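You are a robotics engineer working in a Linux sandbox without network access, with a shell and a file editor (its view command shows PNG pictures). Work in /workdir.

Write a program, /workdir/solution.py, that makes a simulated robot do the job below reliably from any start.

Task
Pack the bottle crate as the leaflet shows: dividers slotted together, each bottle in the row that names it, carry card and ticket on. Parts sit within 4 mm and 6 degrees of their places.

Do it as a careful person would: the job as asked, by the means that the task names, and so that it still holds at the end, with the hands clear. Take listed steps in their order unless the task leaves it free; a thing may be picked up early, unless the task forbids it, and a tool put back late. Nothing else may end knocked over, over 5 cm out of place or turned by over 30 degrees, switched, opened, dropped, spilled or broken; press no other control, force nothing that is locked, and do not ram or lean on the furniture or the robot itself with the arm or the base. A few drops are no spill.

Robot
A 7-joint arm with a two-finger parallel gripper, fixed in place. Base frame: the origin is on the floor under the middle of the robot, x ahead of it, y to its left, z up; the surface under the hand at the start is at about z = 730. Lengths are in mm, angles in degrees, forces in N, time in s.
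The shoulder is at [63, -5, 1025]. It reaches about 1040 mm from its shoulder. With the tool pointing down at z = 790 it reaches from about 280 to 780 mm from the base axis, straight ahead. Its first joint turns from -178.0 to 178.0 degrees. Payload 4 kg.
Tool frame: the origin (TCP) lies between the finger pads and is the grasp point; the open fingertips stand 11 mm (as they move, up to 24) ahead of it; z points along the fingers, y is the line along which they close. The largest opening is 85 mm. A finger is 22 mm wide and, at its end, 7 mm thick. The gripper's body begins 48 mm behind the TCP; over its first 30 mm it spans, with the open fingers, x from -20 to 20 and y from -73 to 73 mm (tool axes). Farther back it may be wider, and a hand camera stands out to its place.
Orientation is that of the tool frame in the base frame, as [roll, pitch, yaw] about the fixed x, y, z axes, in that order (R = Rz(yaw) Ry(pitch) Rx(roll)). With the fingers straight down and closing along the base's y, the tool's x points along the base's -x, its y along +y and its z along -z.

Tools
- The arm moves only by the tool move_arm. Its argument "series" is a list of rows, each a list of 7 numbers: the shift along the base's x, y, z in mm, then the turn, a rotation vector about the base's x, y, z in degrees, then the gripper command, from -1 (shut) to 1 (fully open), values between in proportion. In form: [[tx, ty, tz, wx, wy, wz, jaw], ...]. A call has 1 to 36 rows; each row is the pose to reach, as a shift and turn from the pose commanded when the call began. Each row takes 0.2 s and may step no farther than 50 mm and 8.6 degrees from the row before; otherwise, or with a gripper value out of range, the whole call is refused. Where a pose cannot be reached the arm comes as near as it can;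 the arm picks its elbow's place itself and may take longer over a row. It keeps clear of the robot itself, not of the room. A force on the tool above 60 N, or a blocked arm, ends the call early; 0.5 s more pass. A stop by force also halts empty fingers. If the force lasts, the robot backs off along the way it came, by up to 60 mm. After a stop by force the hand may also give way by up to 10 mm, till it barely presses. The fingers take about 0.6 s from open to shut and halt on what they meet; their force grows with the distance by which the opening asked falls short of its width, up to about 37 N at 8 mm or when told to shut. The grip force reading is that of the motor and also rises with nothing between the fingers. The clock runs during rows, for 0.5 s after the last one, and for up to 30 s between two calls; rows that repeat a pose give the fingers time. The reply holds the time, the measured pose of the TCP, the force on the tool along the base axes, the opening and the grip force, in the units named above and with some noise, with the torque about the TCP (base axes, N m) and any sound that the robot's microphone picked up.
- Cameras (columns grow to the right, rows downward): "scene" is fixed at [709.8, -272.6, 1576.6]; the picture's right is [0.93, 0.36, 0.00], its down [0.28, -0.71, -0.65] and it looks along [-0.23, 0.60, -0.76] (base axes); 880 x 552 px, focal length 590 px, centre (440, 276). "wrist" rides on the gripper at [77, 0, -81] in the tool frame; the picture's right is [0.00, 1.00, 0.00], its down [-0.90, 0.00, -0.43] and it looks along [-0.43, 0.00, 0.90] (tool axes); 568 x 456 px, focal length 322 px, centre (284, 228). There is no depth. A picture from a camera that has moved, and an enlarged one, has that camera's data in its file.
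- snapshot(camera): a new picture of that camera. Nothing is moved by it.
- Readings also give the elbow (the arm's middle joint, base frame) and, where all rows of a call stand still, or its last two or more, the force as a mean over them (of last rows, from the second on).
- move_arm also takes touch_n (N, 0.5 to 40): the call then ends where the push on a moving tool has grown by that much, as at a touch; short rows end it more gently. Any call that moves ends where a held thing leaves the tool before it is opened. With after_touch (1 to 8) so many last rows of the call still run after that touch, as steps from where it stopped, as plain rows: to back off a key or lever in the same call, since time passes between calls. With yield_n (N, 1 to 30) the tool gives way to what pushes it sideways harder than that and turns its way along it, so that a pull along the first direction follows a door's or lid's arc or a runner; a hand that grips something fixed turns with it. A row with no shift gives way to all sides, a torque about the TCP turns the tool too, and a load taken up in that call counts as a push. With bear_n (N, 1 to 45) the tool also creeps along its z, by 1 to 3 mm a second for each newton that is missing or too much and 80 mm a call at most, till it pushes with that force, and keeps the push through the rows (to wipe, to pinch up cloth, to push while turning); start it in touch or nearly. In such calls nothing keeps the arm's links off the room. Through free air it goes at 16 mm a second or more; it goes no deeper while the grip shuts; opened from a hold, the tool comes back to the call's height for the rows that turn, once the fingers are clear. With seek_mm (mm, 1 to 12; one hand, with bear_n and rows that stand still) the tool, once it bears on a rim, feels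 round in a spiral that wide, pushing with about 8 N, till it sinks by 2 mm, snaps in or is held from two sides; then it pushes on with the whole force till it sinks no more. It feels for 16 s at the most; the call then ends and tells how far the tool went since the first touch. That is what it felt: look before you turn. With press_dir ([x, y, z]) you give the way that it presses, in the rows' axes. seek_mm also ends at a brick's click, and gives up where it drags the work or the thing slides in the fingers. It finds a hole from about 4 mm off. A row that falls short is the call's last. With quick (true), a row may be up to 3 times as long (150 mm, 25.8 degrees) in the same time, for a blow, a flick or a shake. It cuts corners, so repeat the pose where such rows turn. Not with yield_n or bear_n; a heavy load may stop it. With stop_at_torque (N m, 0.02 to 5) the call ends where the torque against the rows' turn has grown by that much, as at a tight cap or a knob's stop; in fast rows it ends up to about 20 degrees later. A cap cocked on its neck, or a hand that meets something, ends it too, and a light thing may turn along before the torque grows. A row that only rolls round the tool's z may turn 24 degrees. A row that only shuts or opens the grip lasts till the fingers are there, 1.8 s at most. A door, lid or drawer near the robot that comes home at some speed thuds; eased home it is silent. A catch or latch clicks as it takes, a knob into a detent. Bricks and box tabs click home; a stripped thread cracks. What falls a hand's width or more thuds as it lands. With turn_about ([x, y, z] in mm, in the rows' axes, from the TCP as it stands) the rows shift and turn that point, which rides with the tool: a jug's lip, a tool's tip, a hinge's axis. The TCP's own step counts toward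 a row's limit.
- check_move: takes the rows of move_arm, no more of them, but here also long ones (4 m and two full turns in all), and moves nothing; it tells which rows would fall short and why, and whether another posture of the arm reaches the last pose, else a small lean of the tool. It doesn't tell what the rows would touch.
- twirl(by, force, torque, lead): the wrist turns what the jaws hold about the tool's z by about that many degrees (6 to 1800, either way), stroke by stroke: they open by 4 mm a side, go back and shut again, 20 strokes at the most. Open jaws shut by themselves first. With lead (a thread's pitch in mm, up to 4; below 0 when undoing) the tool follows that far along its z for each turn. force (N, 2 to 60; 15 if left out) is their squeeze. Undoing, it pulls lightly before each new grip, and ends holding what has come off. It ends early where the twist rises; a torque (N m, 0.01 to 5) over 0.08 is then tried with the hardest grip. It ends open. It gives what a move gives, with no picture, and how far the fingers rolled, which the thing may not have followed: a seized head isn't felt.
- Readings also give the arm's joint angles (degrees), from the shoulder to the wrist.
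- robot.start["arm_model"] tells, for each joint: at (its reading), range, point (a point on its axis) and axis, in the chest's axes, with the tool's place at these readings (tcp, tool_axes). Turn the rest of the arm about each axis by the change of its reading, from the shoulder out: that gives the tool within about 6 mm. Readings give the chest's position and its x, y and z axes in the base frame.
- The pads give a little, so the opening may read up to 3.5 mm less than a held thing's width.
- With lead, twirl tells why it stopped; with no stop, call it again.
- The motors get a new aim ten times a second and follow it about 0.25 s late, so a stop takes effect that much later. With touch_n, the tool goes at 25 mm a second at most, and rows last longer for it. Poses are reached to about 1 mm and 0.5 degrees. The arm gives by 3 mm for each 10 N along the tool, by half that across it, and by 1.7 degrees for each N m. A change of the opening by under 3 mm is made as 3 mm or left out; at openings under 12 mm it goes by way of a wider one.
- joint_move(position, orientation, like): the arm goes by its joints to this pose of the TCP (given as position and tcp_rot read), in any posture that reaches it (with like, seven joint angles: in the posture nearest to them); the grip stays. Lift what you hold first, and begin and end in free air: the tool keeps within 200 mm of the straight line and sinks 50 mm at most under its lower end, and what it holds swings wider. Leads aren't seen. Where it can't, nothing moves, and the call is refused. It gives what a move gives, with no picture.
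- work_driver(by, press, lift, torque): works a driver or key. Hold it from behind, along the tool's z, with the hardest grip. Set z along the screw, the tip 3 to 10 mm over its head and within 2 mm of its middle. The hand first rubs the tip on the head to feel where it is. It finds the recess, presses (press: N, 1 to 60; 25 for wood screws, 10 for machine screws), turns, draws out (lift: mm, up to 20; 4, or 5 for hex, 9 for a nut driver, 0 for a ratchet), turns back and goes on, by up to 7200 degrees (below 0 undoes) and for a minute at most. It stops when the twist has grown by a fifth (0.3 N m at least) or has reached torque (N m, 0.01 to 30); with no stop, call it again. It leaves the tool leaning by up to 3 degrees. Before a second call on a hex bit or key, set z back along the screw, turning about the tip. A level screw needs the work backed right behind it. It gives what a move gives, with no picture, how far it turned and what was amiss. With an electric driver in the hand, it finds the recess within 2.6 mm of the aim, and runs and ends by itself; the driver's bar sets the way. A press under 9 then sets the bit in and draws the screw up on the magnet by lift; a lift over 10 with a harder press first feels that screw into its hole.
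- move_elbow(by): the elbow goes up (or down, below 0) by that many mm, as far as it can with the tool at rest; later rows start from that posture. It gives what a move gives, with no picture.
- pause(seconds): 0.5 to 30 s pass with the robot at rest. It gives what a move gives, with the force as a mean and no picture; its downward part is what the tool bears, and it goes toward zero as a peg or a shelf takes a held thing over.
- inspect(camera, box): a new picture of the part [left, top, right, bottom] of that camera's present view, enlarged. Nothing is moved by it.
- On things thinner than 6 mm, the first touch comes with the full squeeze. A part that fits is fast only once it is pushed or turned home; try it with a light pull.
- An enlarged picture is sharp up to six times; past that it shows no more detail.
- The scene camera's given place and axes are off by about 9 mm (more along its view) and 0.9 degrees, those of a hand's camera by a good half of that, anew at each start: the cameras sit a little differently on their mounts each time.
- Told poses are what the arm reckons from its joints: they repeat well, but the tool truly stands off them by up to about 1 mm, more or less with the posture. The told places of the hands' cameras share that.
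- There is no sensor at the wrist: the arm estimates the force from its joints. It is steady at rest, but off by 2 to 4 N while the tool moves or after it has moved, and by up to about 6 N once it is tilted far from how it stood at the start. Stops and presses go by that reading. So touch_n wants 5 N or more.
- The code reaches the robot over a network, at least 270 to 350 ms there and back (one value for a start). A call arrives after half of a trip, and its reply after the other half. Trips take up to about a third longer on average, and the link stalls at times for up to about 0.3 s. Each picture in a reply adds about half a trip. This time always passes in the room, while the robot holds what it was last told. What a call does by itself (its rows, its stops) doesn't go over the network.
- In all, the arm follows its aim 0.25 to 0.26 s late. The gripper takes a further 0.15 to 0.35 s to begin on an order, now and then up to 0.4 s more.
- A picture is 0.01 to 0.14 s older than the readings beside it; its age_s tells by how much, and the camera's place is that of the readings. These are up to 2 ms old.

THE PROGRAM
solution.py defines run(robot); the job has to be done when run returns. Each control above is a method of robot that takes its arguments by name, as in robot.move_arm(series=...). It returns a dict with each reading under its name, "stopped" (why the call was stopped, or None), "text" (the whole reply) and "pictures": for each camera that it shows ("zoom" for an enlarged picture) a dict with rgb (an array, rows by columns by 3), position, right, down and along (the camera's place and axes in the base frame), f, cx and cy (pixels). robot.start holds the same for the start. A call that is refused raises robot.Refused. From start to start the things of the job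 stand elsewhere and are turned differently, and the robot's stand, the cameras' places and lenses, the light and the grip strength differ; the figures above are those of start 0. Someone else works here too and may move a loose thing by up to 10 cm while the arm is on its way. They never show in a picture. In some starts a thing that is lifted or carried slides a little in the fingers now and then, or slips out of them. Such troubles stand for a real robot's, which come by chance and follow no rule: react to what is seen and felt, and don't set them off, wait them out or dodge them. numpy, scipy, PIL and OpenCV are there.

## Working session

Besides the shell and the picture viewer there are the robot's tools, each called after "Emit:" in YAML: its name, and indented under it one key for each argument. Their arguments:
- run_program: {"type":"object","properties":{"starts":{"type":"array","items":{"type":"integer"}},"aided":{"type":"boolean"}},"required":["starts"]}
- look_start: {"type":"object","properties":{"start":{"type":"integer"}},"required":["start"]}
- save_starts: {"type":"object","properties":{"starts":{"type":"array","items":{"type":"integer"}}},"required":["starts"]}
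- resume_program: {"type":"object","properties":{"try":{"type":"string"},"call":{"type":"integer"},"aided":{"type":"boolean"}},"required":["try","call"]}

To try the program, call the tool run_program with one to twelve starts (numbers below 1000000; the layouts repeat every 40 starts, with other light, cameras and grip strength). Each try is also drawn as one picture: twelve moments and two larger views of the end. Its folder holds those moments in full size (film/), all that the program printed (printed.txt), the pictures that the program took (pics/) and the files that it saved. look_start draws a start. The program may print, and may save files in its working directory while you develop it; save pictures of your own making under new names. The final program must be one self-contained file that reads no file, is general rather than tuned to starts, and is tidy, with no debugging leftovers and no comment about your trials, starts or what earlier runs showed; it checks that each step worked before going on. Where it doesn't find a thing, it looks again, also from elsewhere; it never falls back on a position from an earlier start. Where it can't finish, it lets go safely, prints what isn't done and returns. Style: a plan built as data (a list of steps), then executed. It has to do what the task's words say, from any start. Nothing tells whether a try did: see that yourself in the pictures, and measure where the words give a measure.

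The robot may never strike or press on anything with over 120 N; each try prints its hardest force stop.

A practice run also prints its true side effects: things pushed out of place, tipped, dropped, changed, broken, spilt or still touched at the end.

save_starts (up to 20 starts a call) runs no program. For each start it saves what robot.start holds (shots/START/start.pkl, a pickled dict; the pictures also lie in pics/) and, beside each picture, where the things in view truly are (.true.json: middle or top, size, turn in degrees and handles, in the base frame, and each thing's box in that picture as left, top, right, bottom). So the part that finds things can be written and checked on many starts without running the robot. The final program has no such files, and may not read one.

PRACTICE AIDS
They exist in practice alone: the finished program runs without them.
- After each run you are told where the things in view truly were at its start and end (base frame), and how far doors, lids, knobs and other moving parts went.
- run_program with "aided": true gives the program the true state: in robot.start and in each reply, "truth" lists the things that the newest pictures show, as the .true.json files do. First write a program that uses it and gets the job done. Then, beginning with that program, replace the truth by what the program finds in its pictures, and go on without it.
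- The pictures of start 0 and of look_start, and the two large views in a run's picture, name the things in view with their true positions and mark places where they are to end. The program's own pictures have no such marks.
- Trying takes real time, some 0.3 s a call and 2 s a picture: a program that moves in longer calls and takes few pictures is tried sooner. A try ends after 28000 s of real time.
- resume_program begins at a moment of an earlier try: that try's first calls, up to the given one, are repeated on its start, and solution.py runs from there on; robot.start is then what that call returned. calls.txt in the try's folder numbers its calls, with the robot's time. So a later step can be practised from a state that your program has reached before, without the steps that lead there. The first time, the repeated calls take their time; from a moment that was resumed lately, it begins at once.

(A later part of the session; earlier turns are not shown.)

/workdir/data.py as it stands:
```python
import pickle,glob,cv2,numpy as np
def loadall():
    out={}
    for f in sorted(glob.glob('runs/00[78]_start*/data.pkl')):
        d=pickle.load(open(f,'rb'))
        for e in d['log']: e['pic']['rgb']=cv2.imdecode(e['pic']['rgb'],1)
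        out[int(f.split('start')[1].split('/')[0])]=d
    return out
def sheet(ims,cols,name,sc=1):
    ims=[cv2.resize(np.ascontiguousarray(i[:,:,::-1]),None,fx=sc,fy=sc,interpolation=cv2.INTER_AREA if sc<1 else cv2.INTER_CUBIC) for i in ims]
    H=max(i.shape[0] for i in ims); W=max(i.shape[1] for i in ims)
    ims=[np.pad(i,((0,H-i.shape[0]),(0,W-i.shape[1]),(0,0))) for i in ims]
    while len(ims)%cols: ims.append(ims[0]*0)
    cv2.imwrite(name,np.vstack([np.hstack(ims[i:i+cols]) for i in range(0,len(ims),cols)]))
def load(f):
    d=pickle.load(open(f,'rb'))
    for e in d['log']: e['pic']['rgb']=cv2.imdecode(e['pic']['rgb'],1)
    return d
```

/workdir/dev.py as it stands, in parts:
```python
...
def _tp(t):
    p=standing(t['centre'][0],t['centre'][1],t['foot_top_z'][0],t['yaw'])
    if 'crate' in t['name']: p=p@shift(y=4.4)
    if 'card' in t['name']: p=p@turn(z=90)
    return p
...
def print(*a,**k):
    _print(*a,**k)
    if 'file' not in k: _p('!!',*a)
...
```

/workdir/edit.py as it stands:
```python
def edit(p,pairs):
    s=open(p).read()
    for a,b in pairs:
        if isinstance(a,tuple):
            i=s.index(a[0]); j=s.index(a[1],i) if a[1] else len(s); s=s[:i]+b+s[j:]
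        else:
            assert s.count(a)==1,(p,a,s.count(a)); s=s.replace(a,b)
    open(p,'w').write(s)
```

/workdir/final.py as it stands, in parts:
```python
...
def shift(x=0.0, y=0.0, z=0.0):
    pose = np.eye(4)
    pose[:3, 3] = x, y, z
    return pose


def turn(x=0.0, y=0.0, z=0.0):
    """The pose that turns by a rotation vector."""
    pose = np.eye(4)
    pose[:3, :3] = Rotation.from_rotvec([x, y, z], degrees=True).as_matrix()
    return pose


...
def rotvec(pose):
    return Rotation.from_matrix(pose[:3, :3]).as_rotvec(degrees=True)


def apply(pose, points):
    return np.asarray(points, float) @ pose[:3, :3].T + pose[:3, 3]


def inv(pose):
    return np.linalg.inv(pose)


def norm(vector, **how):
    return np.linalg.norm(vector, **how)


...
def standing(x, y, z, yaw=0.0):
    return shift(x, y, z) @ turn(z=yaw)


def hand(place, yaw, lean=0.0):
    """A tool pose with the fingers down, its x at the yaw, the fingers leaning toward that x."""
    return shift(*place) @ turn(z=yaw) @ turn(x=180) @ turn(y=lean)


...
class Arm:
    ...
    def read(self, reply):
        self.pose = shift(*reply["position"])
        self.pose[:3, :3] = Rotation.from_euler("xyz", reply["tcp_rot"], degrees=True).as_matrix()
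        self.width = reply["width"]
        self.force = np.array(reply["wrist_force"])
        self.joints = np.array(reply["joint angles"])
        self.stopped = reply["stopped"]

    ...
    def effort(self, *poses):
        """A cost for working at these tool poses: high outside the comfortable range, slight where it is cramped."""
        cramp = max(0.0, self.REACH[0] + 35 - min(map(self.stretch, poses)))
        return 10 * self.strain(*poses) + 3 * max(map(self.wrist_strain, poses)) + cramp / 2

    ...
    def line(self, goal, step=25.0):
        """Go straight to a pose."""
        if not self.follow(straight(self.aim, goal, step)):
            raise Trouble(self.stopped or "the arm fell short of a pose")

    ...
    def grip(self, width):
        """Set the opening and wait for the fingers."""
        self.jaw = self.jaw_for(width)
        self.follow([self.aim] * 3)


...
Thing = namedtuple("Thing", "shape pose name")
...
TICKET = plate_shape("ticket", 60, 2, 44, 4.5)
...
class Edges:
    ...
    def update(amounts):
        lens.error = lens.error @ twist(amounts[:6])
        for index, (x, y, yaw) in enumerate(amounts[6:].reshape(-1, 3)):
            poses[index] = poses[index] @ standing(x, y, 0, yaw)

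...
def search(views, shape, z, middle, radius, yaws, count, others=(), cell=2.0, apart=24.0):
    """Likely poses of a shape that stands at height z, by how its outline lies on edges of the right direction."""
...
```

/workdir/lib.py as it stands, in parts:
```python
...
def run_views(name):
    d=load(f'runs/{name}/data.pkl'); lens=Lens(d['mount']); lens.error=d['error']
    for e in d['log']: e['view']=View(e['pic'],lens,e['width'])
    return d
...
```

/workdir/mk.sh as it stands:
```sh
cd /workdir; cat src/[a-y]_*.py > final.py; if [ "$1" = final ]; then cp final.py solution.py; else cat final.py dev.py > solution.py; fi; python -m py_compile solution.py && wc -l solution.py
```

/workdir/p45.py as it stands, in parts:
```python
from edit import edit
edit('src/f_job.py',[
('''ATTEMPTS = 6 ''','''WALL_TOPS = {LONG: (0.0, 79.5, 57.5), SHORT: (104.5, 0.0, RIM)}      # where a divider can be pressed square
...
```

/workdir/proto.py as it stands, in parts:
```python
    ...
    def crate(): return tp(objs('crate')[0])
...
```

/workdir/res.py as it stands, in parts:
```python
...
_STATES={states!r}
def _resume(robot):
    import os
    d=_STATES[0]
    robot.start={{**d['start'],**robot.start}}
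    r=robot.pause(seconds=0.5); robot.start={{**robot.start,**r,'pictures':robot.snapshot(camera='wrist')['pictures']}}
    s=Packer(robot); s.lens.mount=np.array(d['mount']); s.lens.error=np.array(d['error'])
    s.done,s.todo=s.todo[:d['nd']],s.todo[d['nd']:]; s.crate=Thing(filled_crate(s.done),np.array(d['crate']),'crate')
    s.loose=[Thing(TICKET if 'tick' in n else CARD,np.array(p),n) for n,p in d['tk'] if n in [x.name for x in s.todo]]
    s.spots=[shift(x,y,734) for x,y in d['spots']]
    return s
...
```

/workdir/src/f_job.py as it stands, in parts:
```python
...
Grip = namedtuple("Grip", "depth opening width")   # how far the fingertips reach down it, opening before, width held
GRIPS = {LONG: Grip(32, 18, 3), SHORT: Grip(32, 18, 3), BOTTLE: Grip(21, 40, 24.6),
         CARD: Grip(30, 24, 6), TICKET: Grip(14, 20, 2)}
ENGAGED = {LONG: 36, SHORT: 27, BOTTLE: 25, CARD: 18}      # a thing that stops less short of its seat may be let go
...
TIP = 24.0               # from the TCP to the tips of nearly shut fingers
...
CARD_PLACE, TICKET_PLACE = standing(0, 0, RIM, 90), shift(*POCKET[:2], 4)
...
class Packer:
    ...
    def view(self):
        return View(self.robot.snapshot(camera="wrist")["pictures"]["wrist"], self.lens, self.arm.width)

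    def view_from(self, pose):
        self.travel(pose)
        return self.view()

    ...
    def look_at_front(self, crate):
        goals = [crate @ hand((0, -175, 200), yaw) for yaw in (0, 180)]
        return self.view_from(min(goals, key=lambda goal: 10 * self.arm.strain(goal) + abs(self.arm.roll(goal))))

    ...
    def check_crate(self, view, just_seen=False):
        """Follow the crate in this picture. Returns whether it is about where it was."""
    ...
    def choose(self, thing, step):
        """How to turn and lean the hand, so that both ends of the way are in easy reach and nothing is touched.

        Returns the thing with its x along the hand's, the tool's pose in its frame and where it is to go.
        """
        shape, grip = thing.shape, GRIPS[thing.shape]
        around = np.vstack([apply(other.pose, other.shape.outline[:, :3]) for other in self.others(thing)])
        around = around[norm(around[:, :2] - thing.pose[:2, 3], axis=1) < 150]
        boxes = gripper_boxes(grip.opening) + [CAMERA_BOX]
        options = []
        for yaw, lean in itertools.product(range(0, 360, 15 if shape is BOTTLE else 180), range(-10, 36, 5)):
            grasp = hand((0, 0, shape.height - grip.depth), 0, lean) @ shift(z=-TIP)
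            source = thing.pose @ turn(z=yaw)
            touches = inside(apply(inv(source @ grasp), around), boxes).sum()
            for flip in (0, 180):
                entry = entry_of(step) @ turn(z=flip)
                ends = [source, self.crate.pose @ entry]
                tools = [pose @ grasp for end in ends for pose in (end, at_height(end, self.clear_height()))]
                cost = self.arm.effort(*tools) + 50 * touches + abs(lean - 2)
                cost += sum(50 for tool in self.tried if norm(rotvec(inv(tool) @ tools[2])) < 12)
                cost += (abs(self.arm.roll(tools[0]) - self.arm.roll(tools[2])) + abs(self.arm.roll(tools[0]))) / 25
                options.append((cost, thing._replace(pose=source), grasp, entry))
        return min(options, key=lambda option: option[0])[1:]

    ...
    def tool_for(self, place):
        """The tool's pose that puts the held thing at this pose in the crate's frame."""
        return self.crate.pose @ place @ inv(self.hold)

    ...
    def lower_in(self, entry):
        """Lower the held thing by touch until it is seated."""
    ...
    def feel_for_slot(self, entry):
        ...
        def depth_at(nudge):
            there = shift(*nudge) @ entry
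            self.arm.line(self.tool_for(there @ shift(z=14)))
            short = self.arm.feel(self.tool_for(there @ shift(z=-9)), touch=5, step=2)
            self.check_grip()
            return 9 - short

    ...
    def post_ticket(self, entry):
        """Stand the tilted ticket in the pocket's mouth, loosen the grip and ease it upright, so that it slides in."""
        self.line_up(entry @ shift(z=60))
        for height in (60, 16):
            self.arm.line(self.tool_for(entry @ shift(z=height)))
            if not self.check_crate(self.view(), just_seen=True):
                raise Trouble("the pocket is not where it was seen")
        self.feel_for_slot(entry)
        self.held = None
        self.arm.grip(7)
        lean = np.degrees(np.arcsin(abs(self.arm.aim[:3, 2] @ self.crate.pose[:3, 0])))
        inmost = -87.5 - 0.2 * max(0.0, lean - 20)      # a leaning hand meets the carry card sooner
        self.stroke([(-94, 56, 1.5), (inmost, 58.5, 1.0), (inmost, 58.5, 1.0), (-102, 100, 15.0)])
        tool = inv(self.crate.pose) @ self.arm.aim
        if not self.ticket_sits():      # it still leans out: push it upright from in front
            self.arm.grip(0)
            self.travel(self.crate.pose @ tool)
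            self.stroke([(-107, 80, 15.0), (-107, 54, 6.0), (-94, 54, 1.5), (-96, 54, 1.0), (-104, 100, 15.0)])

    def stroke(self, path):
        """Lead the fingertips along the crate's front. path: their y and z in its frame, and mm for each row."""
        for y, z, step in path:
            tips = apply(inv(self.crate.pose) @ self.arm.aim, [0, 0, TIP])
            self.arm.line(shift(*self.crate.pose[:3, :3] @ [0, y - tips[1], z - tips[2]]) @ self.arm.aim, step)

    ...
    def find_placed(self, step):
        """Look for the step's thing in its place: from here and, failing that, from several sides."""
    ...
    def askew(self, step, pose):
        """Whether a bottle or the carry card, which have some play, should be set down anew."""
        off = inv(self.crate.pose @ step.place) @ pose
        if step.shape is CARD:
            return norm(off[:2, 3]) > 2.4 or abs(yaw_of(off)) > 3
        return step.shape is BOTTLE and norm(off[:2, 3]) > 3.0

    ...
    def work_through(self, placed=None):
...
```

```bash
cd /workdir && cat > b7.py <<'EOF'
def _run(robot):
    s=_resume(robot); s.arm.jaw=-1.0
    step=s.todo[0]; s.grip=GRIPS[step.shape]
    s.hold=inv(hand((0,0,66-32),0,0)@shift(z=-TIP))
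    s.held=Thing(step.shape,standing(180,579,734,137),step.name)
    entry=min((step.place@turn(z=f) for f in (0,180)),key=lambda e:norm(rotvec(inv(s.tool_for(e))@s.arm.aim)))
    try:
        s.lower_in(entry); print('placed',s.find_placed(step) is not None)
    except Trouble as t: print('trouble',t)
    s.view_from(s.arm.aim)
EOF
python res.py b7.py 044_start218:0; awk '/ticket lean/{f=1} f' runs/044_start217/log.txt | cut -c1-200 | grep -v stop: ; python - <<'EOF'
import os; os.chdir('/workdir')
from lib import *
d=run_views('044_start215')
for e in d['log']:
    if 336<e['call']<345:
        t=[t for t in e['truth'] if 'ticket' in t['name']]
        print(e['call'],[(apply(inv(e['view'].tool),x['centre']),x['tilt']) for x in t])
EOF
```

```text
1762 solution.py
[218]
[316 715s] ticket lean 35 strain 0 joints [ 34.  22.  24. 102. -11.  58.   2.]
[320 722s]    take ticket sup 0.99 e 0.96 n 85 d [0.4 0.2 0. ] [ 0.   0.  -0.2] truth[-0.5  0.   0. ] yaw -0.4 tilt 0
[322 725s]    take ticket sup 1.00 e 1.00 n 46 d [ 0.3 -0.1  0. ] [0.  0.  0.1] truth[-0.7  0.1  0. ] yaw -0.5 tilt 0
[323 728s]    feel short 0.1 [0.1 0.4 0.7] 20.7
[326 734s]    picked [ 25.  10.  -3. 125. -52.  40. 103.] 2.1
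[329 745s]    check_crate crate sup 0.87 e 0.91 n 61 d [0.8 0.2 0. ] [ 0.   0.  -0.1] truth[-0.5 -1.   0. ] yaw 0.2 tilt 0
[332 749s]    check_crate crate sup 0.93 e 0.97 n 70 d [-0.4  0.1  0. ] [0.  0.  0.2] truth[-0.2 -1.1  0. ] yaw -0.0 tilt 0
[334 751s]    check_crate crate sup 0.92 e 1.00 n 76 d [-0.6 -0.7  0. ] [0.  0.  0.2] truth[ 0.4 -0.5  0. ] yaw -0.2 tilt 0
[336 756s]    feel short 4.0 [ 1.5 -0.5  1.8] 2.1
[345 776s]    check_crate crate sup 0.90 e 0.91 n 154 d [0.4 0.5 0. ] [ 0.   0.  -0.1] truth[ 0.1 -1.   0. ] yaw -0.1 tilt 0
[345 776s]    blue 0.92
[345 776s]    blue 0.0
[347 778s]    check_crate crate sup 0.89 e 0.85 n 154 d [0.2 0.1 0. ] [ 0.  0. -0.] truth[-0.1 -1.1  0. ] yaw -0.1 tilt 0
[347 778s]    blue 0.93
[347 778s]    blue 0.0
[348 778s]    shown_in_place carry card sup 0.96 e 0.98 n 55 d [ 2.1 -0.6  0. ] [ 0.   0.  -0.2] truth[ 0.3 -0.4  0. ] yaw 0.1 tilt 0
[357 798s]    check_crate crate sup 0.93 e 1.00 n 153 d [-0.6 -1.6  0. ] [0.  0.  0.2] truth[ 0.  -1.2  0. ] yaw -0.1 tilt 0
[357 798s]    shown_in_place carry card sup 0.96 e 0.98 n 528 d [ 1.6 -0.6  0. ] [ 0.   0.  -0.3] truth[ 0.7 -0.6  0. ] yaw 0.2 tilt 0
[357 798s] !! The crate is packed.
[357 798s] end cpu 77 lowest elbow 898.3
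337 [(array([-11.02,   0.4 ,  36.38]), 22)]
340 [(array([-10.14,   0.4 ,  35.66]), 22)]
342 [(array([-11.  ,   0.08,  35.98]), 22)]
```

Emit:
resume_program:
  try: "044_start218"
  call: 47
  aided: true

```text
start 218: the program ran to its end; ended at 220 s after 39 calls; force stops 0; side effects: none; picture: runs/046_start218/film.png
truly, at the start (base frame, mm): bottle crate middle [448.0, 399.0, 780.0], turned -54.0 degrees; short divider middle [78.0, 535.0, 767.0], turned -43.0 degrees; short divider middle [101.0, 560.0, 767.0], turned -43.0 degrees; short divider middle [124.0, 585.0, 767.0], turned -43.0 degrees; long divider middle [180.0, 579.0, 767.0], turned -43.0 degrees; long divider middle [204.0, 604.0, 767.0], turned -43.0 degrees; carry card middle [276.0, 681.0, 765.0], turned -43.0 degrees; round ticket middle [203.0, 464.0, 756.0], turned -43.0 degrees; small olive oil bottle middle [672.0, 227.0, 792.0], turned -146.0 degrees; small olive oil bottle middle [619.0, 53.0, 792.0], turned 29.0 degrees; small olive oil bottle middle [668.0, 343.0, 792.0], turned -72.0 degrees; small vinegar bottle middle [615.0, 170.0, 792.0], turned 103.0 degrees; small vinegar bottle middle [498.0, 173.0, 792.0], turned -45.0 degrees; small vinegar bottle middle [788.0, 223.0, 792.0], turned 2.0 degrees; small date syrup bottle middle [675.0, 110.0, 792.0], turned 140.0 degrees; small date syrup bottle middle [732.0, 166.0, 792.0], turned -109.0 degrees
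truly, at the end (base frame, mm): bottle crate middle [445.0, 403.0, 780.0], turned -54.0 degrees; short divider middle [78.0, 535.0, 767.0], turned -43.0 degrees; short divider middle [101.0, 560.0, 767.0], turned -43.0 degrees; short divider middle [124.0, 585.0, 767.0], turned -43.0 degrees; long divider middle [469.0, 420.0, 769.0], turned -54.0 degrees; long divider middle [204.0, 603.0, 767.0], turned -43.0 degrees; carry card middle [276.0, 681.0, 765.0], turned -43.0 degrees; round ticket middle [203.0, 464.0, 756.0], turned -43.0 degrees; small olive oil bottle middle [672.0, 227.0, 792.0], turned -146.0 degrees; small olive oil bottle middle [619.0, 53.0, 792.0], turned 29.0 degrees; small olive oil bottle middle [668.0, 343.0, 792.0], turned -72.0 degrees; small vinegar bottle middle [615.0, 170.0, 792.0], turned 103.0 degrees; small vinegar bottle middle [498.0, 173.0, 792.0], turned -45.0 degrees; small vinegar bottle middle [788.0, 223.0, 792.0], turned 2.0 degrees; small date syrup bottle middle [675.0, 110.0, 792.0], turned 140.0 degrees; small date syrup bottle middle [732.0, 166.0, 792.0], turned -109.0 degrees
placed True
```

```bash
cd /workdir && cut -c1-170 runs/046_start218/log.txt; python - <<'EOF'
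import os; os.chdir('/workdir')
from lib import *
d=run_views('046_start218')
for e in d['log']:
    t=[t for t in e['truth'] if ('long' in t['name'] and norm(np.array(t['centre'][:2])-e['view'].tool[:2,3])<60) or t['name']=='bottle crate']
    print(e['call'],[(x['name'][:4],apply(inv(e['view'].tool),x['centre']).round(),x['centre'][2],x['tilt']) for x in t])
d=run_views('044_start215')
print([ (e['call'],e['tag']) for e in d['log'] if 336<e['call']<345])
ims=[e['view'].rgb[...,::-1] for e in d['log'] if e['call'] in (342,)]
d=run_views('044_start217')
ims+=[e['view'].rgb[...,::-1] for e in d['log'] if e['call'] in (334,)]
cv2.imwrite('/tmp/v.png',np.hstack(ims))
EOF
```

```text
[4 148s]    check_crate crate sup 0.19 e 0.16 n 372 d [-3.2 -0.   0. ] [0.  0.  1.4] 
[12 161s]    check_crate crate sup 0.95 e 0.94 n 378 d [0.2 0.3 0. ] [ 0.  0. -0.] truth[ 0.8 -0.5  0. ] yaw 0.4 tilt 0
[14 166s]    stop: stopped in row 7: the force on the tool changed by as much as was asked; the commanded pos [-0.4 -1.4 -4.3] 2.9
[14 166s]    feel short 87.1 [-0.4 -1.4 -4.3] 2.9
[20 175s]    check_crate crate sup 0.93 e 0.93 n 437 d [-0.2  0.2  0. ] [0.  0.  0.1] truth[ 1.1 -0.7  0. ] yaw 0.3 tilt 0
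[22 184s]    stop: stopped in row 15: the force on the tool changed by as much as was asked; the commanded po [ 0.4 -1.3 -0.6] 2.9
[22 184s]    feel short 19.2 [ 0.4 -1.3 -0.6] 2.9
[25 187s]    check_crate crate sup 0.95 e 0.89 n 404 d [ 0.1 -0.5  0. ] [ 0.   0.  -0.1] truth[ 0.9 -0.1  0. ] yaw 0.4 tilt 0
[27 196s]    feel short 2.2 [-0.4 -0.2  5.1] 2.9
[29 200s]    let go [41. 45. -9. 67.  7. 69. 76.]
[30 200s]    check_crate crate sup 0.95 e 0.94 n 407 d [-4.7 -0.1  0. ] [0.  0.  0.3] truth[ 0.7 -0.2  0. ] yaw 0.1 tilt 0
[37 215s]    shown_in_place long divider sup 0.89 e 0.85 n 206 d [0.  0.4 0. ] [ 0.  0. -0.] truth[ 0.9 -0.5  0. ] yaw 0.1 tilt 0
[37 215s] !! placed True
[39 219s] end cpu 4 lowest elbow 1290.0
2 [('bott', array([ -2., -29., 154.]), 780.0, 0), ('long', array([ 1., -0., 43.]), 891.0, 6)]
4 [('bott', array([-104.,  -11.,  153.]), 780.0, 0), ('long', array([ 2., -0., 42.]), 891.0, 6)]
6 [('bott', array([-74.,  79., 207.]), 780.0, 0), ('long', array([ 1., -0., 42.]), 956.0, 5)]
8 [('bott', array([-92., -56., 204.]), 780.0, 0), ('long', array([ 2., -1., 42.]), 956.0, 4)]
10 [('bott', array([-107.,   15.,  201.]), 780.0, 0), ('long', array([ 2.,  0., 42.]), 955.0, 5)]
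12 [('bott', array([ -1., -30., 153.]), 780.0, 0), ('long', array([ 2., -1., 42.]), 891.0, 5)]
20 [('bott', array([ -1.,  75., 215.]), 780.0, 0), ('long', array([ 2., -1., 42.]), 953.0, 5)]
25 [('bott', array([ -1., -30., 169.]), 780.0, 0), ('long', array([ 3.,  0., 42.]), 907.0, 1)]
30 [('bott', array([  4., -29., 119.]), 780.0, 0), ('long', array([  4.,   1., 130.]), 769.0, 0)]
33 [('bott', array([ -8.,   4., 218.]), 780.0, 0), ('long', array([ -5., -25., 230.]), 769.0, 0)]
35 [('bott', array([ -7.,  -4., 219.]), 780.0, 0), ('long', array([ 19.,   1., 235.]), 769.0, 0)]
37 [('bott', array([  1.,  -3., 220.]), 780.0, 0), ('long', array([ -6.,  26., 230.]), 769.0, 0)]
39 [('bott', array([  1.,  -3., 220.]), 780.0, 0), ('long', array([ -6.,  26., 230.]), 769.0, 0)]
[(337, 'start/post_ticket/line_up'), (340, 'start/post_ticket'), (342, 'start/post_ticket')]
```

View /tmp/v.png

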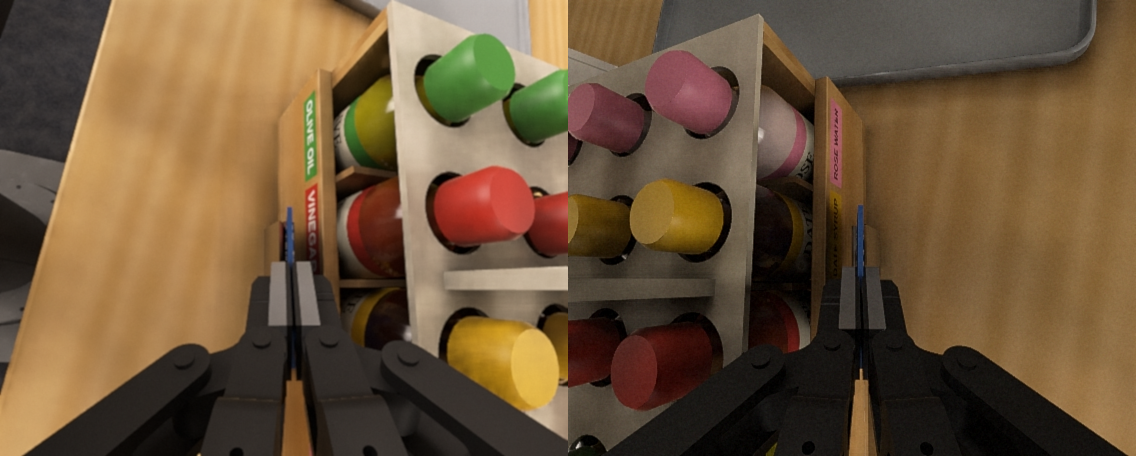

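```bash
cd /workdir && cat > t58.py <<'EOF'
import re,glob,numpy as np
for f in sorted(glob.glob('runs/0[34]*/log.txt')):
    if int(f[5:8]) not in (35,38,43,44,45): continue
    L=open(f).read().split('\n'); out=[]; crate=None; lean=None
    num=lambda s:np.array([float(x) for x in s.split()])
    for l in L:
        if 'check_crate' in l and 'truth' in l: crate=num(re.search(r'truth\[(.*?)\]',l)[1])
        if 'ticket lean' in l: lean=l.split('lean ')[1].split()[0]; out.append('T'+lean)
        if 'carry card lean' in l: out.append('C')
        if 'shown_in_place carry' in l and 'truth' in l:
            d=num(re.search(r' d \[(.*?)\]',l)[1]); t=num(re.search(r'truth\[(.*?)\]',l)[1]); n=int(re.search(r' n (\d+)',l)[1])
            if n<120: continue
            m=np.array([-d[1],d[0]]); true=m+np.array([-t[1],t[0]])-crate[:2]
            out.append(f'{m[0]:.1f},{m[1]:.1f}/{true[0]:.1f},{true[1]:.1f}')
    print(f[5:17],' '.join(out))
EOF
python t58.py
```

```text
035_start120 C 0.6,0.2/1.1,0.9 T0 0.1,-0.3/1.0,0.8
035_start123 C -0.5,0.8/-1.4,0.5 T15 -0.7,-0.3/-1.3,0.5
035_start125 
035_start127 C 0.4,0.2/1.0,-0.3 T10 0.7,-0.8/1.0,-0.4
035_start129 C 0.1,-0.1/1.1,-1.8 T0 0.8,-2.0/1.0,-1.8
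035_start131 C -0.8,0.2/-1.5,-0.1 T0 -0.7,-0.9/-1.6,-0.2
035_start133 C -0.2,-0.5/-0.4,0.0 T20 0.1,-0.4/-0.4,0.1
035_start135 C 0.7,-0.0/1.6,0.5 T25 1.3,-0.2/1.6,0.4
035_start137 C -0.4,-0.2/-0.4,-0.2 T25 -0.6,-1.0/-0.4,-0.3
035_start138 C 0.4,0.4/0.0,0.6 T0 0.4,-0.3/-0.1,0.6
035_start139 C -0.1,0.4/0.4,1.2 T0 0.0,0.3/0.4,1.2
035_start82/ C 0.5,-0.1/0.4,-0.8 T15 T10 0.4,-0.8/0.4,-0.8
038_start160 C 0.2,-0.1/0.5,0.0 T0 0.1,-1.1/0.5,0.1
038_start161 
038_start162 C -0.5,-0.3/-1.1,-0.9 T15 T10 -0.7,-1.7/-1.1,-0.9
038_start164 C -0.3,-0.0/0.2,1.7 T30 0.1,2.5/-0.8,2.6 C 0.7,0.1/0.2,0.6
038_start166 C 0.2,0.2/-0.3,0.5 T0 -0.3,-0.7/-0.2,0.6
038_start168 C 0.1,0.9/1.0,0.6 T0 0.3,0.5/1.0,0.6
038_start170 C 0.2,-0.6/0.5,0.5 T0 0.6,-0.7/0.4,0.6
038_start172 C -0.6,0.4/0.1,-0.2 T0 -0.8,-0.9/-0.0,-0.2
038_start174 
038_start176 C -0.5,0.3/0.4,1.3 T0 -0.0,0.9/0.5,1.3
038_start177 C -0.4,0.3/-1.4,-0.1 T25 -1.8,-0.6/-1.4,-0.1
038_start179 C -0.2,0.1/-1.1,0.0 T0 -1.0,-1.1/-1.2,-0.1
043_start125 C 0.6,-0.2/0.3,0.6 T30 0.1,0.6/0.1,1.9
043_start160 C 0.1,0.6/1.0,0.8 T0 0.4,-0.7/0.5,0.0
043_start161 C 0.2,-0.5/0.6,0.5 T30 0.3,1.5/-0.7,2.0
043_start162 C -0.5,0.0/-1.1,-1.0 T35 T35 T35 -0.6,2.7/-0.6,2.7 C -1.1,-0.5/-1.0,-1.0
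043_start174 C -0.1,0.1/-0.1,0.6 T30 -0.5,1.2/-1.0,0.9
043_start203 C 0.1,-0.1/0.1,0.6 T15 0.2,-0.2/0.1,0.6
043_start207 C 0.1,-0.3/1.0,-0.4 T10 0.8,-1.2/1.0,-0.4
043_start82/ C 0.4,0.2/1.0,0.0 T35 T35 T35 T10 T10 0.3,-0.7/1.1,0.0
044_start200 C 0.9,-0.5/1.8,0.4 T5 1.3,-1.3/1.9,0.3
044_start202 C -0.2,0.2/-1.1,0.5 T5 -0.6,0.1/-1.1,0.5
044_start204 C 0.2,-0.3/0.3,-0.4 T35 0.9,2.5/0.4,3.5 C -0.1,0.2/-0.8,0.7
044_start206 C -0.0,0.2/-0.2,0.6 T10 -0.3,0.3/-0.3,0.6
044_start212 C 0.4,-0.3/-0.6,0.5 T10 0.1,-0.5/-0.8,0.5
044_start213 C 0.4,-0.2/-0.4,0.1 T10 0.1,-0.4/-0.5,0.1
044_start214 C -0.1,0.1/-0.1,0.7 T35 -0.6,3.4/-0.8,2.8 C -0.1,-0.1/-0.2,-0.4
044_start215 C -0.3,0.4/-0.3,0.6 T35 T35 0.3,3.6/0.0,3.6 C -0.2,0.0/-0.3,0.6
044_start216 C 0.5,0.3/0.3,-0.2 T10 0.8,0.7/0.3,-0.2
044_start217 C 0.0,0.1/0.7,0.6 T35 0.6,1.6/1.2,3.5
044_start218 
044_start243 C -0.0,0.1/0.3,-0.8 T10 -0.0,-0.9/0.3,-0.8
045_start218 C 0.0,1.2/-0.3,2.0 T5 -0.7,0.1/-0.3,2.0
```

```bash
cd /workdir && cat > p46.py <<'EOF'
from edit import edit
edit('src/f_job.py',[
('TICKET: Grip(14, 20, 2)','TICKET: Grip(19, 20, 2)'),
('''        inmost = -87.5 - 0.2 * max(0.0, lean - 20)      # a leaning hand meets the carry card sooner
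        self.stroke([(-94, 56, 1.5), (inmost, 58.5, 1.0), (inmost, 58.5, 1.0), (-102, 100, 15.0)])
''','''        inmost = np.add((-87.5, 58.5), np.multiply((-0.25, 0.3), max(0.0, lean - 20)))      # a leaning hand needs more room
        self.stroke([(-94, 56, 1.5), (*inmost, 1.0), (*inmost, 1.0), (-102, 100, 15.0)])
'''),
('return norm(off[:2, 3]) > 2.4 or','return norm(off[:2, 3]) > 1.6 or'),
('for height in (60, 16):','for height in (60, 20):'),
('self.arm.line(self.tool_for(there @ shift(z=14)))','self.arm.line(self.tool_for(there @ shift(z=18)))'),
])
edit('res.py',[('''    d=_STATES[0]
''','''    c=[t['centre'] for t in robot.start.get('truth',[]) if t['name']=='bottle crate']
    d=min(_STATES,key=lambda d:norm(np.array(d['crate'])[:2,3]-c[0][:2])) if c else _STATES[0]
''')])
EOF
python p46.py; cat > b8.py <<'EOF'
def _run(robot):
    s=_resume(robot)
    def card():
        s.look_at_front(s.crate.pose)
        T={t['name']:_tp(t) for t in _S['truth']}
        return np.round((inv(T['bottle crate'])@T['carry card'])[:2,3],1).tolist(), 'round ticket' in T and np.round((inv(T['bottle crate']@TICKET_PLACE)@T['round ticket'])[:3,3],1).tolist()
    s.check_crate(s.look_at_front(s.crate.pose),True)
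    before=card()[0]
    s.work_through()
    print('card',before,'->',card())
EOF
python res.py b8.py 044_start217:18 044_start214:18 044_start204:18 043_start161:18 044_start200:18 044_start216:18 044_start215:18 044_start202:18; grep -H 'ticket lean' runs/044_start2{17,14,04,00,16,15,02}/log.txt runs/043_start161/log.txt | cut -c1-70
```

```text
1762 solution.py
[217, 214, 204, 161, 200, 216, 215, 202]
runs/044_start217/log.txt:[316 715s] ticket lean 35 strain 0 joints [ 
runs/044_start214/log.txt:[319 734s] ticket lean 35 strain 0 joints [ 
runs/044_start204/log.txt:[319 714s] ticket lean 35 strain 0 joints [ 
runs/044_start200/log.txt:[317 704s] ticket lean 5 strain 0 joints [ 5
runs/044_start216/log.txt:[322 741s] ticket lean 10 strain 0 joints [ 
runs/044_start215/log.txt:[324 726s] ticket lean 35 strain 0 joints [ 
runs/044_start215/log.txt:[400 882s] ticket lean 35 strain 1 joints [-
runs/044_start202/log.txt:[316 720s] ticket lean 5 strain 0 joints [ 5
runs/043_start161/log.txt:[317 705s] ticket lean 30 strain 0 joints [ 
```

Emit:
resume_program:
  try: "044_start217"
  call: 316
  aided: true

```text
start 217: the program ran to its end; ended at 788 s after 39 calls; force stops 0; side effects: none; picture: runs/047_start217/film.png
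truly, at the start (base frame, mm): bottle crate middle [456.0, 120.0, 780.0], turned -82.0 degrees; short divider middle [277.0, 470.0, 767.0], turned -89.0 degrees; short divider middle [311.0, 471.0, 767.0], turned -89.0 degrees; short divider middle [345.0, 472.0, 767.0], turned -89.0 degrees; long divider middle [380.0, 428.0, 767.0], turned -89.0 degrees; long divider middle [414.0, 429.0, 767.0], turned -89.0 degrees; carry card middle [520.0, 431.0, 765.0], turned -89.0 degrees; round ticket middle [314.0, 331.0, 756.0], turned -89.0 degrees; small olive oil bottle middle [485.0, -165.0, 792.0], turned 169.0 degrees; small olive oil bottle middle [325.0, -250.0, 792.0], turned -16.0 degrees; small olive oil bottle middle [565.0, -80.0, 792.0], turned -117.0 degrees; small vinegar bottle middle [405.0, -165.0, 792.0], turned 58.0 degrees; small vinegar bottle middle [325.0, -80.0, 792.0], turned -90.0 degrees; small vinegar bottle middle [565.0, -250.0, 792.0], turned -43.0 degrees; small date syrup bottle middle [405.0, -250.0, 792.0], turned 95.0 degrees; small date syrup bottle middle [485.0, -250.0, 792.0], turned -154.0 degrees
truly, at the end (base frame, mm): bottle crate middle [457.0, 120.0, 780.0], turned -82.0 degrees; short divider middle [462.0, 121.0, 769.0], turned -172.0 degrees; short divider middle [455.0, 170.0, 769.0], turned -172.0 degrees; short divider middle [469.0, 72.0, 769.0], turned -172.0 degrees; long divider middle [487.0, 124.0, 769.0], turned -82.0 degrees; long divider middle [438.0, 117.0, 769.0], turned -82.0 degrees; carry card middle [464.0, 120.0, 861.0], turned -82.0 degrees; round ticket middle [376.0, 109.0, 756.0], turned 98.0 degrees; small olive oil bottle middle [451.0, 195.0, 794.0], turned -93.0 degrees; small olive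 oil bottle middle [502.0, 202.0, 794.0], turned 82.0 degrees; small olive oil bottle middle [402.0, 188.0, 794.0], turned -19.0 degrees; small vinegar bottle middle [458.0, 145.0, 794.0], turned 156.0 degrees; small vinegar bottle middle [410.0, 138.0, 794.0], turned 55.0 degrees; small date syrup bottle middle [516.0, 102.0, 794.0], turned -167.0 degrees; small date syrup bottle middle [466.0, 96.0, 794.0], turned -56.0 degrees; small date syrup bottle middle [416.0, 89.0, 794.0], turned 18.0 degrees
card [0.7, 0.6] -> ([1.0, 2.5], [-0.4, -0.2, 0.0])
```

Emit:
resume_program:
  try: "044_start204"
  call: 319
  aided: true

```text
start 204: the program ran to its end; ended at 783 s after 39 calls; force stops 0; side effects: none; picture: runs/048_start204/film.png
truly, at the start (base frame, mm): bottle crate middle [449.0, 7.0, 780.0], turned -87.0 degrees; short divider middle [275.0, 400.0, 767.0], turned -90.0 degrees; short divider middle [309.0, 401.0, 767.0], turned -90.0 degrees; short divider middle [343.0, 401.0, 767.0], turned -90.0 degrees; long divider middle [377.0, 356.0, 767.0], turned -90.0 degrees; long divider middle [411.0, 356.0, 767.0], turned -90.0 degrees; carry card middle [517.0, 357.0, 765.0], turned -90.0 degrees; round ticket middle [310.0, 261.0, 756.0], turned -90.0 degrees; small olive oil bottle middle [485.0, -265.0, 792.0], turned 169.0 degrees; small olive oil bottle middle [325.0, -350.0, 792.0], turned -16.0 degrees; small olive oil bottle middle [565.0, -180.0, 792.0], turned -117.0 degrees; small vinegar bottle middle [405.0, -265.0, 792.0], turned 58.0 degrees; small vinegar bottle middle [325.0, -180.0, 792.0], turned -90.0 degrees; small vinegar bottle middle [565.0, -350.0, 792.0], turned -43.0 degrees; small date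 syrup bottle middle [405.0, -350.0, 792.0], turned 95.0 degrees; small date syrup bottle middle [485.0, -350.0, 792.0], turned -154.0 degrees
truly, at the end (base frame, mm): bottle crate middle [449.0, 7.0, 780.0], turned -87.0 degrees; short divider middle [454.0, 8.0, 769.0], turned -177.0 degrees; short divider middle [451.0, 57.0, 769.0], turned -178.0 degrees; short divider middle [456.0, -42.0, 769.0], turned -177.0 degrees; long divider middle [429.0, 7.0, 769.0], turned -87.0 degrees; carry card middle [457.0, 7.0, 861.0], turned -87.0 degrees; round ticket middle [368.0, 4.0, 756.0], turned -88.0 degrees; small olive oil bottle middle [450.0, 82.0, 794.0], turned -99.0 degrees; small olive oil bottle middle [500.0, 84.0, 794.0], turned 77.0 degrees; small olive oil bottle middle [401.0, 80.0, 794.0], turned -24.0 degrees; small vinegar bottle middle [452.0, 32.0, 794.0], turned 150.0 degrees; small vinegar bottle middle [502.0, 33.0, 794.0], turned 3.0 degrees; small vinegar bottle middle [404.0, 30.0, 794.0], turned 50.0 degrees; small date syrup bottle middle [455.0, -18.0, 794.0], turned -122.0 degrees; small date syrup bottle middle [405.0, -20.0, 794.0], turned -62.0 degrees; small rose water bottle middle [457.0, -68.0, 794.0], turned 38.0 degrees
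card [0.2, -0.4] -> ([0.4, 3.6], [-1.2, 0.5, 0.0])
```

```bash
cd /workdir && for r in $(ls -d runs/04[78]*); do echo $r; grep -E 'feel|blue|!!|lean|carry' $r/log.txt | cut -c1-130; done
```

```text
runs/047_start217
[6 723s] ticket lean 35 strain 0 joints [ 29.   1.   7. 129.  -0.  50.  76.]
[13 733s]    feel short 0.0 [-0.9  0.3  1.5] 20.7
[26 762s]    feel short 4.1 [ 0.7 -1.5  1.3] 2.1
[35 784s]    blue 0.94
[35 784s]    blue 0.0
[37 785s]    blue 0.95
[37 785s]    blue 0.0
[39 787s] !! card [0.7, 0.6] -> ([1.0, 2.5], [-0.4, -0.2, 0.0])
runs/048_start204
[6 722s] ticket lean 35 strain 0 joints [ 12.  -4.  11. 133.   1.  50. -89.]
[14 738s]    feel short -0.5 [ 0.4 -1.  -2.2] 20.8
[26 758s]    feel short 4.0 [-1.3 -0.2 -3.1] 2.0
[35 778s]    blue 0.93
[35 778s]    blue 0.0
[37 780s]    blue 0.92
[37 780s]    blue 0.0
[39 782s] !! card [0.2, -0.4] -> ([0.4, 3.6], [-1.2, 0.5, 0.0])
```

```bash
cd /workdir && cat > b9.py <<'EOF'
def _run(robot):
    s=_resume(robot)
    T={}
    def note(tag):
        s.view(); T.update({t['name']:_tp(t) for t in _S['truth']})
        tips=apply(inv(s.crate.pose)@s.arm.pose,[0,0,TIP])
        print(tag,'tips',tips.round(1).tolist(),'card',np.round((inv(T['bottle crate'])@T['carry card'])[:2,3],1).tolist(),[t['tilt'] for t in _S['truth'] if 'ticket' in t['name']])
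    s.check_crate(s.look_at_front(s.crate.pose),True); note('before')
    f=s.feel_for_slot
    def ffs(e): note('above'); f(e); note('felt'); robot.inspect(camera='scene',box=[0,0,880,552])
    s.feel_for_slot=ffs
    st=s.stroke
    def stroke(path):
        note('loosened')
        for p in path: st([p]); note('stroke')
    s.stroke=stroke
    s.work_through()
EOF
python res.py b9.py 044_start217:18 044_start214:18 044_start204:18 043_start161:18 044_start200:18 044_start216:18 044_start215:18 044_start202:18
```

```text
1762 solution.py
[217, 214, 204, 161, 200, 216, 215, 202]
```

Emit:
resume_program:
  try: "044_start204"
  call: 319
  aided: true

```text
start 204: the program ran to its end; ended at 800 s after 53 calls; force stops 0; side effects: none; picture: runs/049_start204/film.png
truly, at the start (base frame, mm): bottle crate middle [449.0, 7.0, 780.0], turned -87.0 degrees; short divider middle [275.0, 400.0, 767.0], turned -90.0 degrees; short divider middle [309.0, 401.0, 767.0], turned -90.0 degrees; short divider middle [343.0, 401.0, 767.0], turned -90.0 degrees; long divider middle [377.0, 356.0, 767.0], turned -90.0 degrees; long divider middle [411.0, 356.0, 767.0], turned -90.0 degrees; carry card middle [517.0, 357.0, 765.0], turned -90.0 degrees; round ticket middle [310.0, 261.0, 756.0], turned -90.0 degrees; small olive oil bottle middle [485.0, -265.0, 792.0], turned 169.0 degrees; small olive oil bottle middle [325.0, -350.0, 792.0], turned -16.0 degrees; small olive oil bottle middle [565.0, -180.0, 792.0], turned -117.0 degrees; small vinegar bottle middle [405.0, -265.0, 792.0], turned 58.0 degrees; small vinegar bottle middle [325.0, -180.0, 792.0], turned -90.0 degrees; small vinegar bottle middle [565.0, -350.0, 792.0], turned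 -43.0 degrees; small date syrup bottle middle [405.0, -350.0, 792.0], turned 95.0 degrees; small date syrup bottle middle [485.0, -350.0, 792.0], turned -154.0 degrees
truly, at the end (base frame, mm): bottle crate middle [450.0, 7.0, 780.0], turned -87.0 degrees; short divider middle [454.0, 8.0, 769.0], turned -177.0 degrees; short divider middle [452.0, 57.0, 769.0], turned -178.0 degrees; short divider middle [456.0, -42.0, 769.0], turned -177.0 degrees; long divider middle [429.0, 7.0, 769.0], turned -87.0 degrees; carry card middle [457.0, 7.0, 861.0], turned -87.0 degrees; round ticket middle [368.0, 3.0, 756.0], turned -87.0 degrees; small olive oil bottle middle [450.0, 82.0, 794.0], turned -99.0 degrees; small olive oil bottle middle [500.0, 84.0, 794.0], turned 77.0 degrees; small olive oil bottle middle [401.0, 80.0, 794.0], turned -24.0 degrees; small vinegar bottle middle [452.0, 32.0, 794.0], turned 150.0 degrees; small vinegar bottle middle [502.0, 33.0, 794.0], turned 3.0 degrees; small vinegar bottle middle [404.0, 30.0, 794.0], turned 50.0 degrees; small date syrup bottle middle [455.0, -18.0, 794.0], turned -121.0 degrees; small date syrup bottle middle [405.0, -20.0, 794.0], turned -62.0 degrees; small rose water bottle middle [457.0, -68.0, 794.0], turned 38.0 degrees
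before tips [0.3, -175.3, 180.0] card [0.2, -0.4] [0]
above tips [0.6, -102.1, 66.8] card [0.2, -0.4] [22]
felt tips [1.8, -94.5, 43.3] card [-0.6, 3.6] [22]
loosened tips [2.2, -94.9, 43.5] card [0.4, 2.6] [19]
stroke tips [2.5, -93.7, 56.6] card [0.4, 2.6] [14]
stroke tips [2.1, -91.5, 63.2] card [0.4, 2.6] [0]
stroke tips [2.1, -91.5, 63.2] card [0.4, 2.6] [0]
stroke tips [2.4, -102.4, 100.5] card [0.4, 2.6] [0]
```

```bash
cd /workdir && cat > p47.py <<'EOF'
from edit import edit
edit('src/f_job.py',[
('''            grasp = hand((0, 0, shape.height - grip.depth), 0, lean) @ shift(z=-TIP)
            source = thing.pose @ turn(z=yaw)
''','''            higher = max(0, abs(lean) - 10) / 4 if shape is TICKET else 0      # a leaning hand comes near the carry card
            grasp = hand((0, 0, shape.height - grip.depth + higher), 0, lean) @ shift(z=-TIP)
            source = thing.pose @ turn(z=yaw)
'''),
('''cost = self.arm.effort(*tools) + 50 * touches + abs(lean - 2)''','''cost = self.arm.effort(*tools) + 50 * touches + abs(lean - 2) + 2 * higher ** 2'''),
])
EOF
python p47.py; sh mk.sh; python t52.py | cut -c1-40 | paste - - -; python res.py b8.py 044_start217:18 044_start214:18 044_start204:18 043_start161:18 044_start200:18 044_start216:18 044_start215:18 044_start202:18
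```

```text
1763 solution.py
18 ticket ('ticke', -10, 65, 0, 0) | cha	3 ticket ('ticke', -10, 68, 4, 0) | chan	17 ticket ('ticke', 25, -135, 0, 57) | c
16 ticket ('ticke', -10, 72, 0, 0) | cha	15 ticket ('ticke', 25, 143, 0, 64) | ch	14 ticket ('ticke', 30, 133, 0, 66) | ch
13 ticket ('ticke', -10, -64, 0, 0) | ch	12 ticket ('ticke', -10, 75, 0, 0) | cha	6 ticket ('ticke', -10, -63, 0, 0) | cha
4 ticket ('ticke', 30, 133, 0, 66) | cha	2 ticket ('ticke', -5, 59, 8, 2) | chang	0 ticket ('ticke', -5, 66, 0, 0) | chang
7 ticket ('ticke', -10, 34, 0, 0) | chan	1 ticket ('ticke', 0, 51, 15, 1) | chang	5 ticket ('ticke', 0, 46, 15, 0) | chang
19 ticket ('ticke', -5, 73, 0, 4) | chan	10 ticket ('ticke', 5, 63, 1, 9) | chang	8 ticket ('ticke', 10, 39, 6, 9) | chang
11 ticket ('ticke', 5, 66, 0, 10) | chan	9 ticket ('ticke', -5, -56, 0, 0) | chan	
1763 solution.py
[217, 214, 204, 161, 200, 216, 215, 202]
```

Emit:
resume_program:
  try: "044_start204"
  call: 319
  aided: true

```text
start 204: the program ran to its end; ended at 782 s after 39 calls; force stops 0; side effects: none; picture: runs/050_start204/film.png
truly, at the start (base frame, mm): bottle crate middle [449.0, 7.0, 780.0], turned -87.0 degrees; short divider middle [275.0, 400.0, 767.0], turned -90.0 degrees; short divider middle [309.0, 401.0, 767.0], turned -90.0 degrees; short divider middle [343.0, 401.0, 767.0], turned -90.0 degrees; long divider middle [377.0, 356.0, 767.0], turned -90.0 degrees; long divider middle [411.0, 356.0, 767.0], turned -90.0 degrees; carry card middle [517.0, 357.0, 765.0], turned -90.0 degrees; round ticket middle [310.0, 261.0, 756.0], turned -90.0 degrees; small olive oil bottle middle [485.0, -265.0, 792.0], turned 169.0 degrees; small olive oil bottle middle [325.0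, -350.0, 792.0], turned -16.0 degrees; small olive oil bottle middle [565.0, -180.0, 792.0], turned -117.0 degrees; small vinegar bottle middle [405.0, -265.0, 792.0], turned 58.0 degrees; small vinegar bottle middle [325.0, -180.0, 792.0], turned -90.0 degrees; small vinegar bottle middle [565.0, -350.0, 792.0], turned -43.0 degrees; small date syrup bottle middle [405.0, -350.0, 792.0], turned 95.0 degrees; small date syrup bottle middle [485.0, -350.0, 792.0], turned -154.0 degrees
truly, at the end (base frame, mm): bottle crate middle [449.0, 7.0, 780.0], turned -87.0 degrees; short divider middle [454.0, 8.0, 769.0], turned -177.0 degrees; short divider middle [451.0, 57.0, 769.0], turned -178.0 degrees; short divider middle [456.0, -42.0, 769.0], turned -177.0 degrees; long divider middle [479.0, 9.0, 769.0], turned -87.0 degrees; long divider middle [429.0, 7.0, 769.0], turned -87.0 degrees; carry card middle [454.0, 7.0, 861.0], turned -87.0 degrees; round ticket middle [368.0, 4.0, 756.0], turned -87.0 degrees; small olive oil bottle middle [450.0, 82.0, 794.0], turned -99.0 degrees; small olive oil bottle middle [500.0, 84.0, 794.0], turned 77.0 degrees; small olive oil bottle middle [401.0, 80.0, 794.0], turned -24.0 degrees; small vinegar bottle middle [452.0, 32.0, 794.0], turned 150.0 degrees; small vinegar bottle middle [502.0, 33.0, 794.0], turned 3.0 degrees; small vinegar bottle middle [403.0, 30.0, 794.0], turned 50.0 degrees; small date syrup bottle middle [455.0, -18.0, 794.0], turned -122.0 degrees; small date syrup bottle middle [405.0, -20.0, 794.0], turned -62.0 degrees
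card [0.2, -0.4] -> ([0.3, 0.6], [-1.2, 0.5, 0.0])
```

```bash
cd /workdir && sh mk.sh && wc -l final.py solution.py && ls runs | tail -15
```

```text
1763 solution.py
  1677 final.py
  1763 solution.py
  3440 total
044_start206
044_start212
044_start213
044_start214
044_start215
044_start216
044_start217
044_start218
044_start243
045_start218
046_start218
047_start217
048_start204
049_start204
050_start204
```

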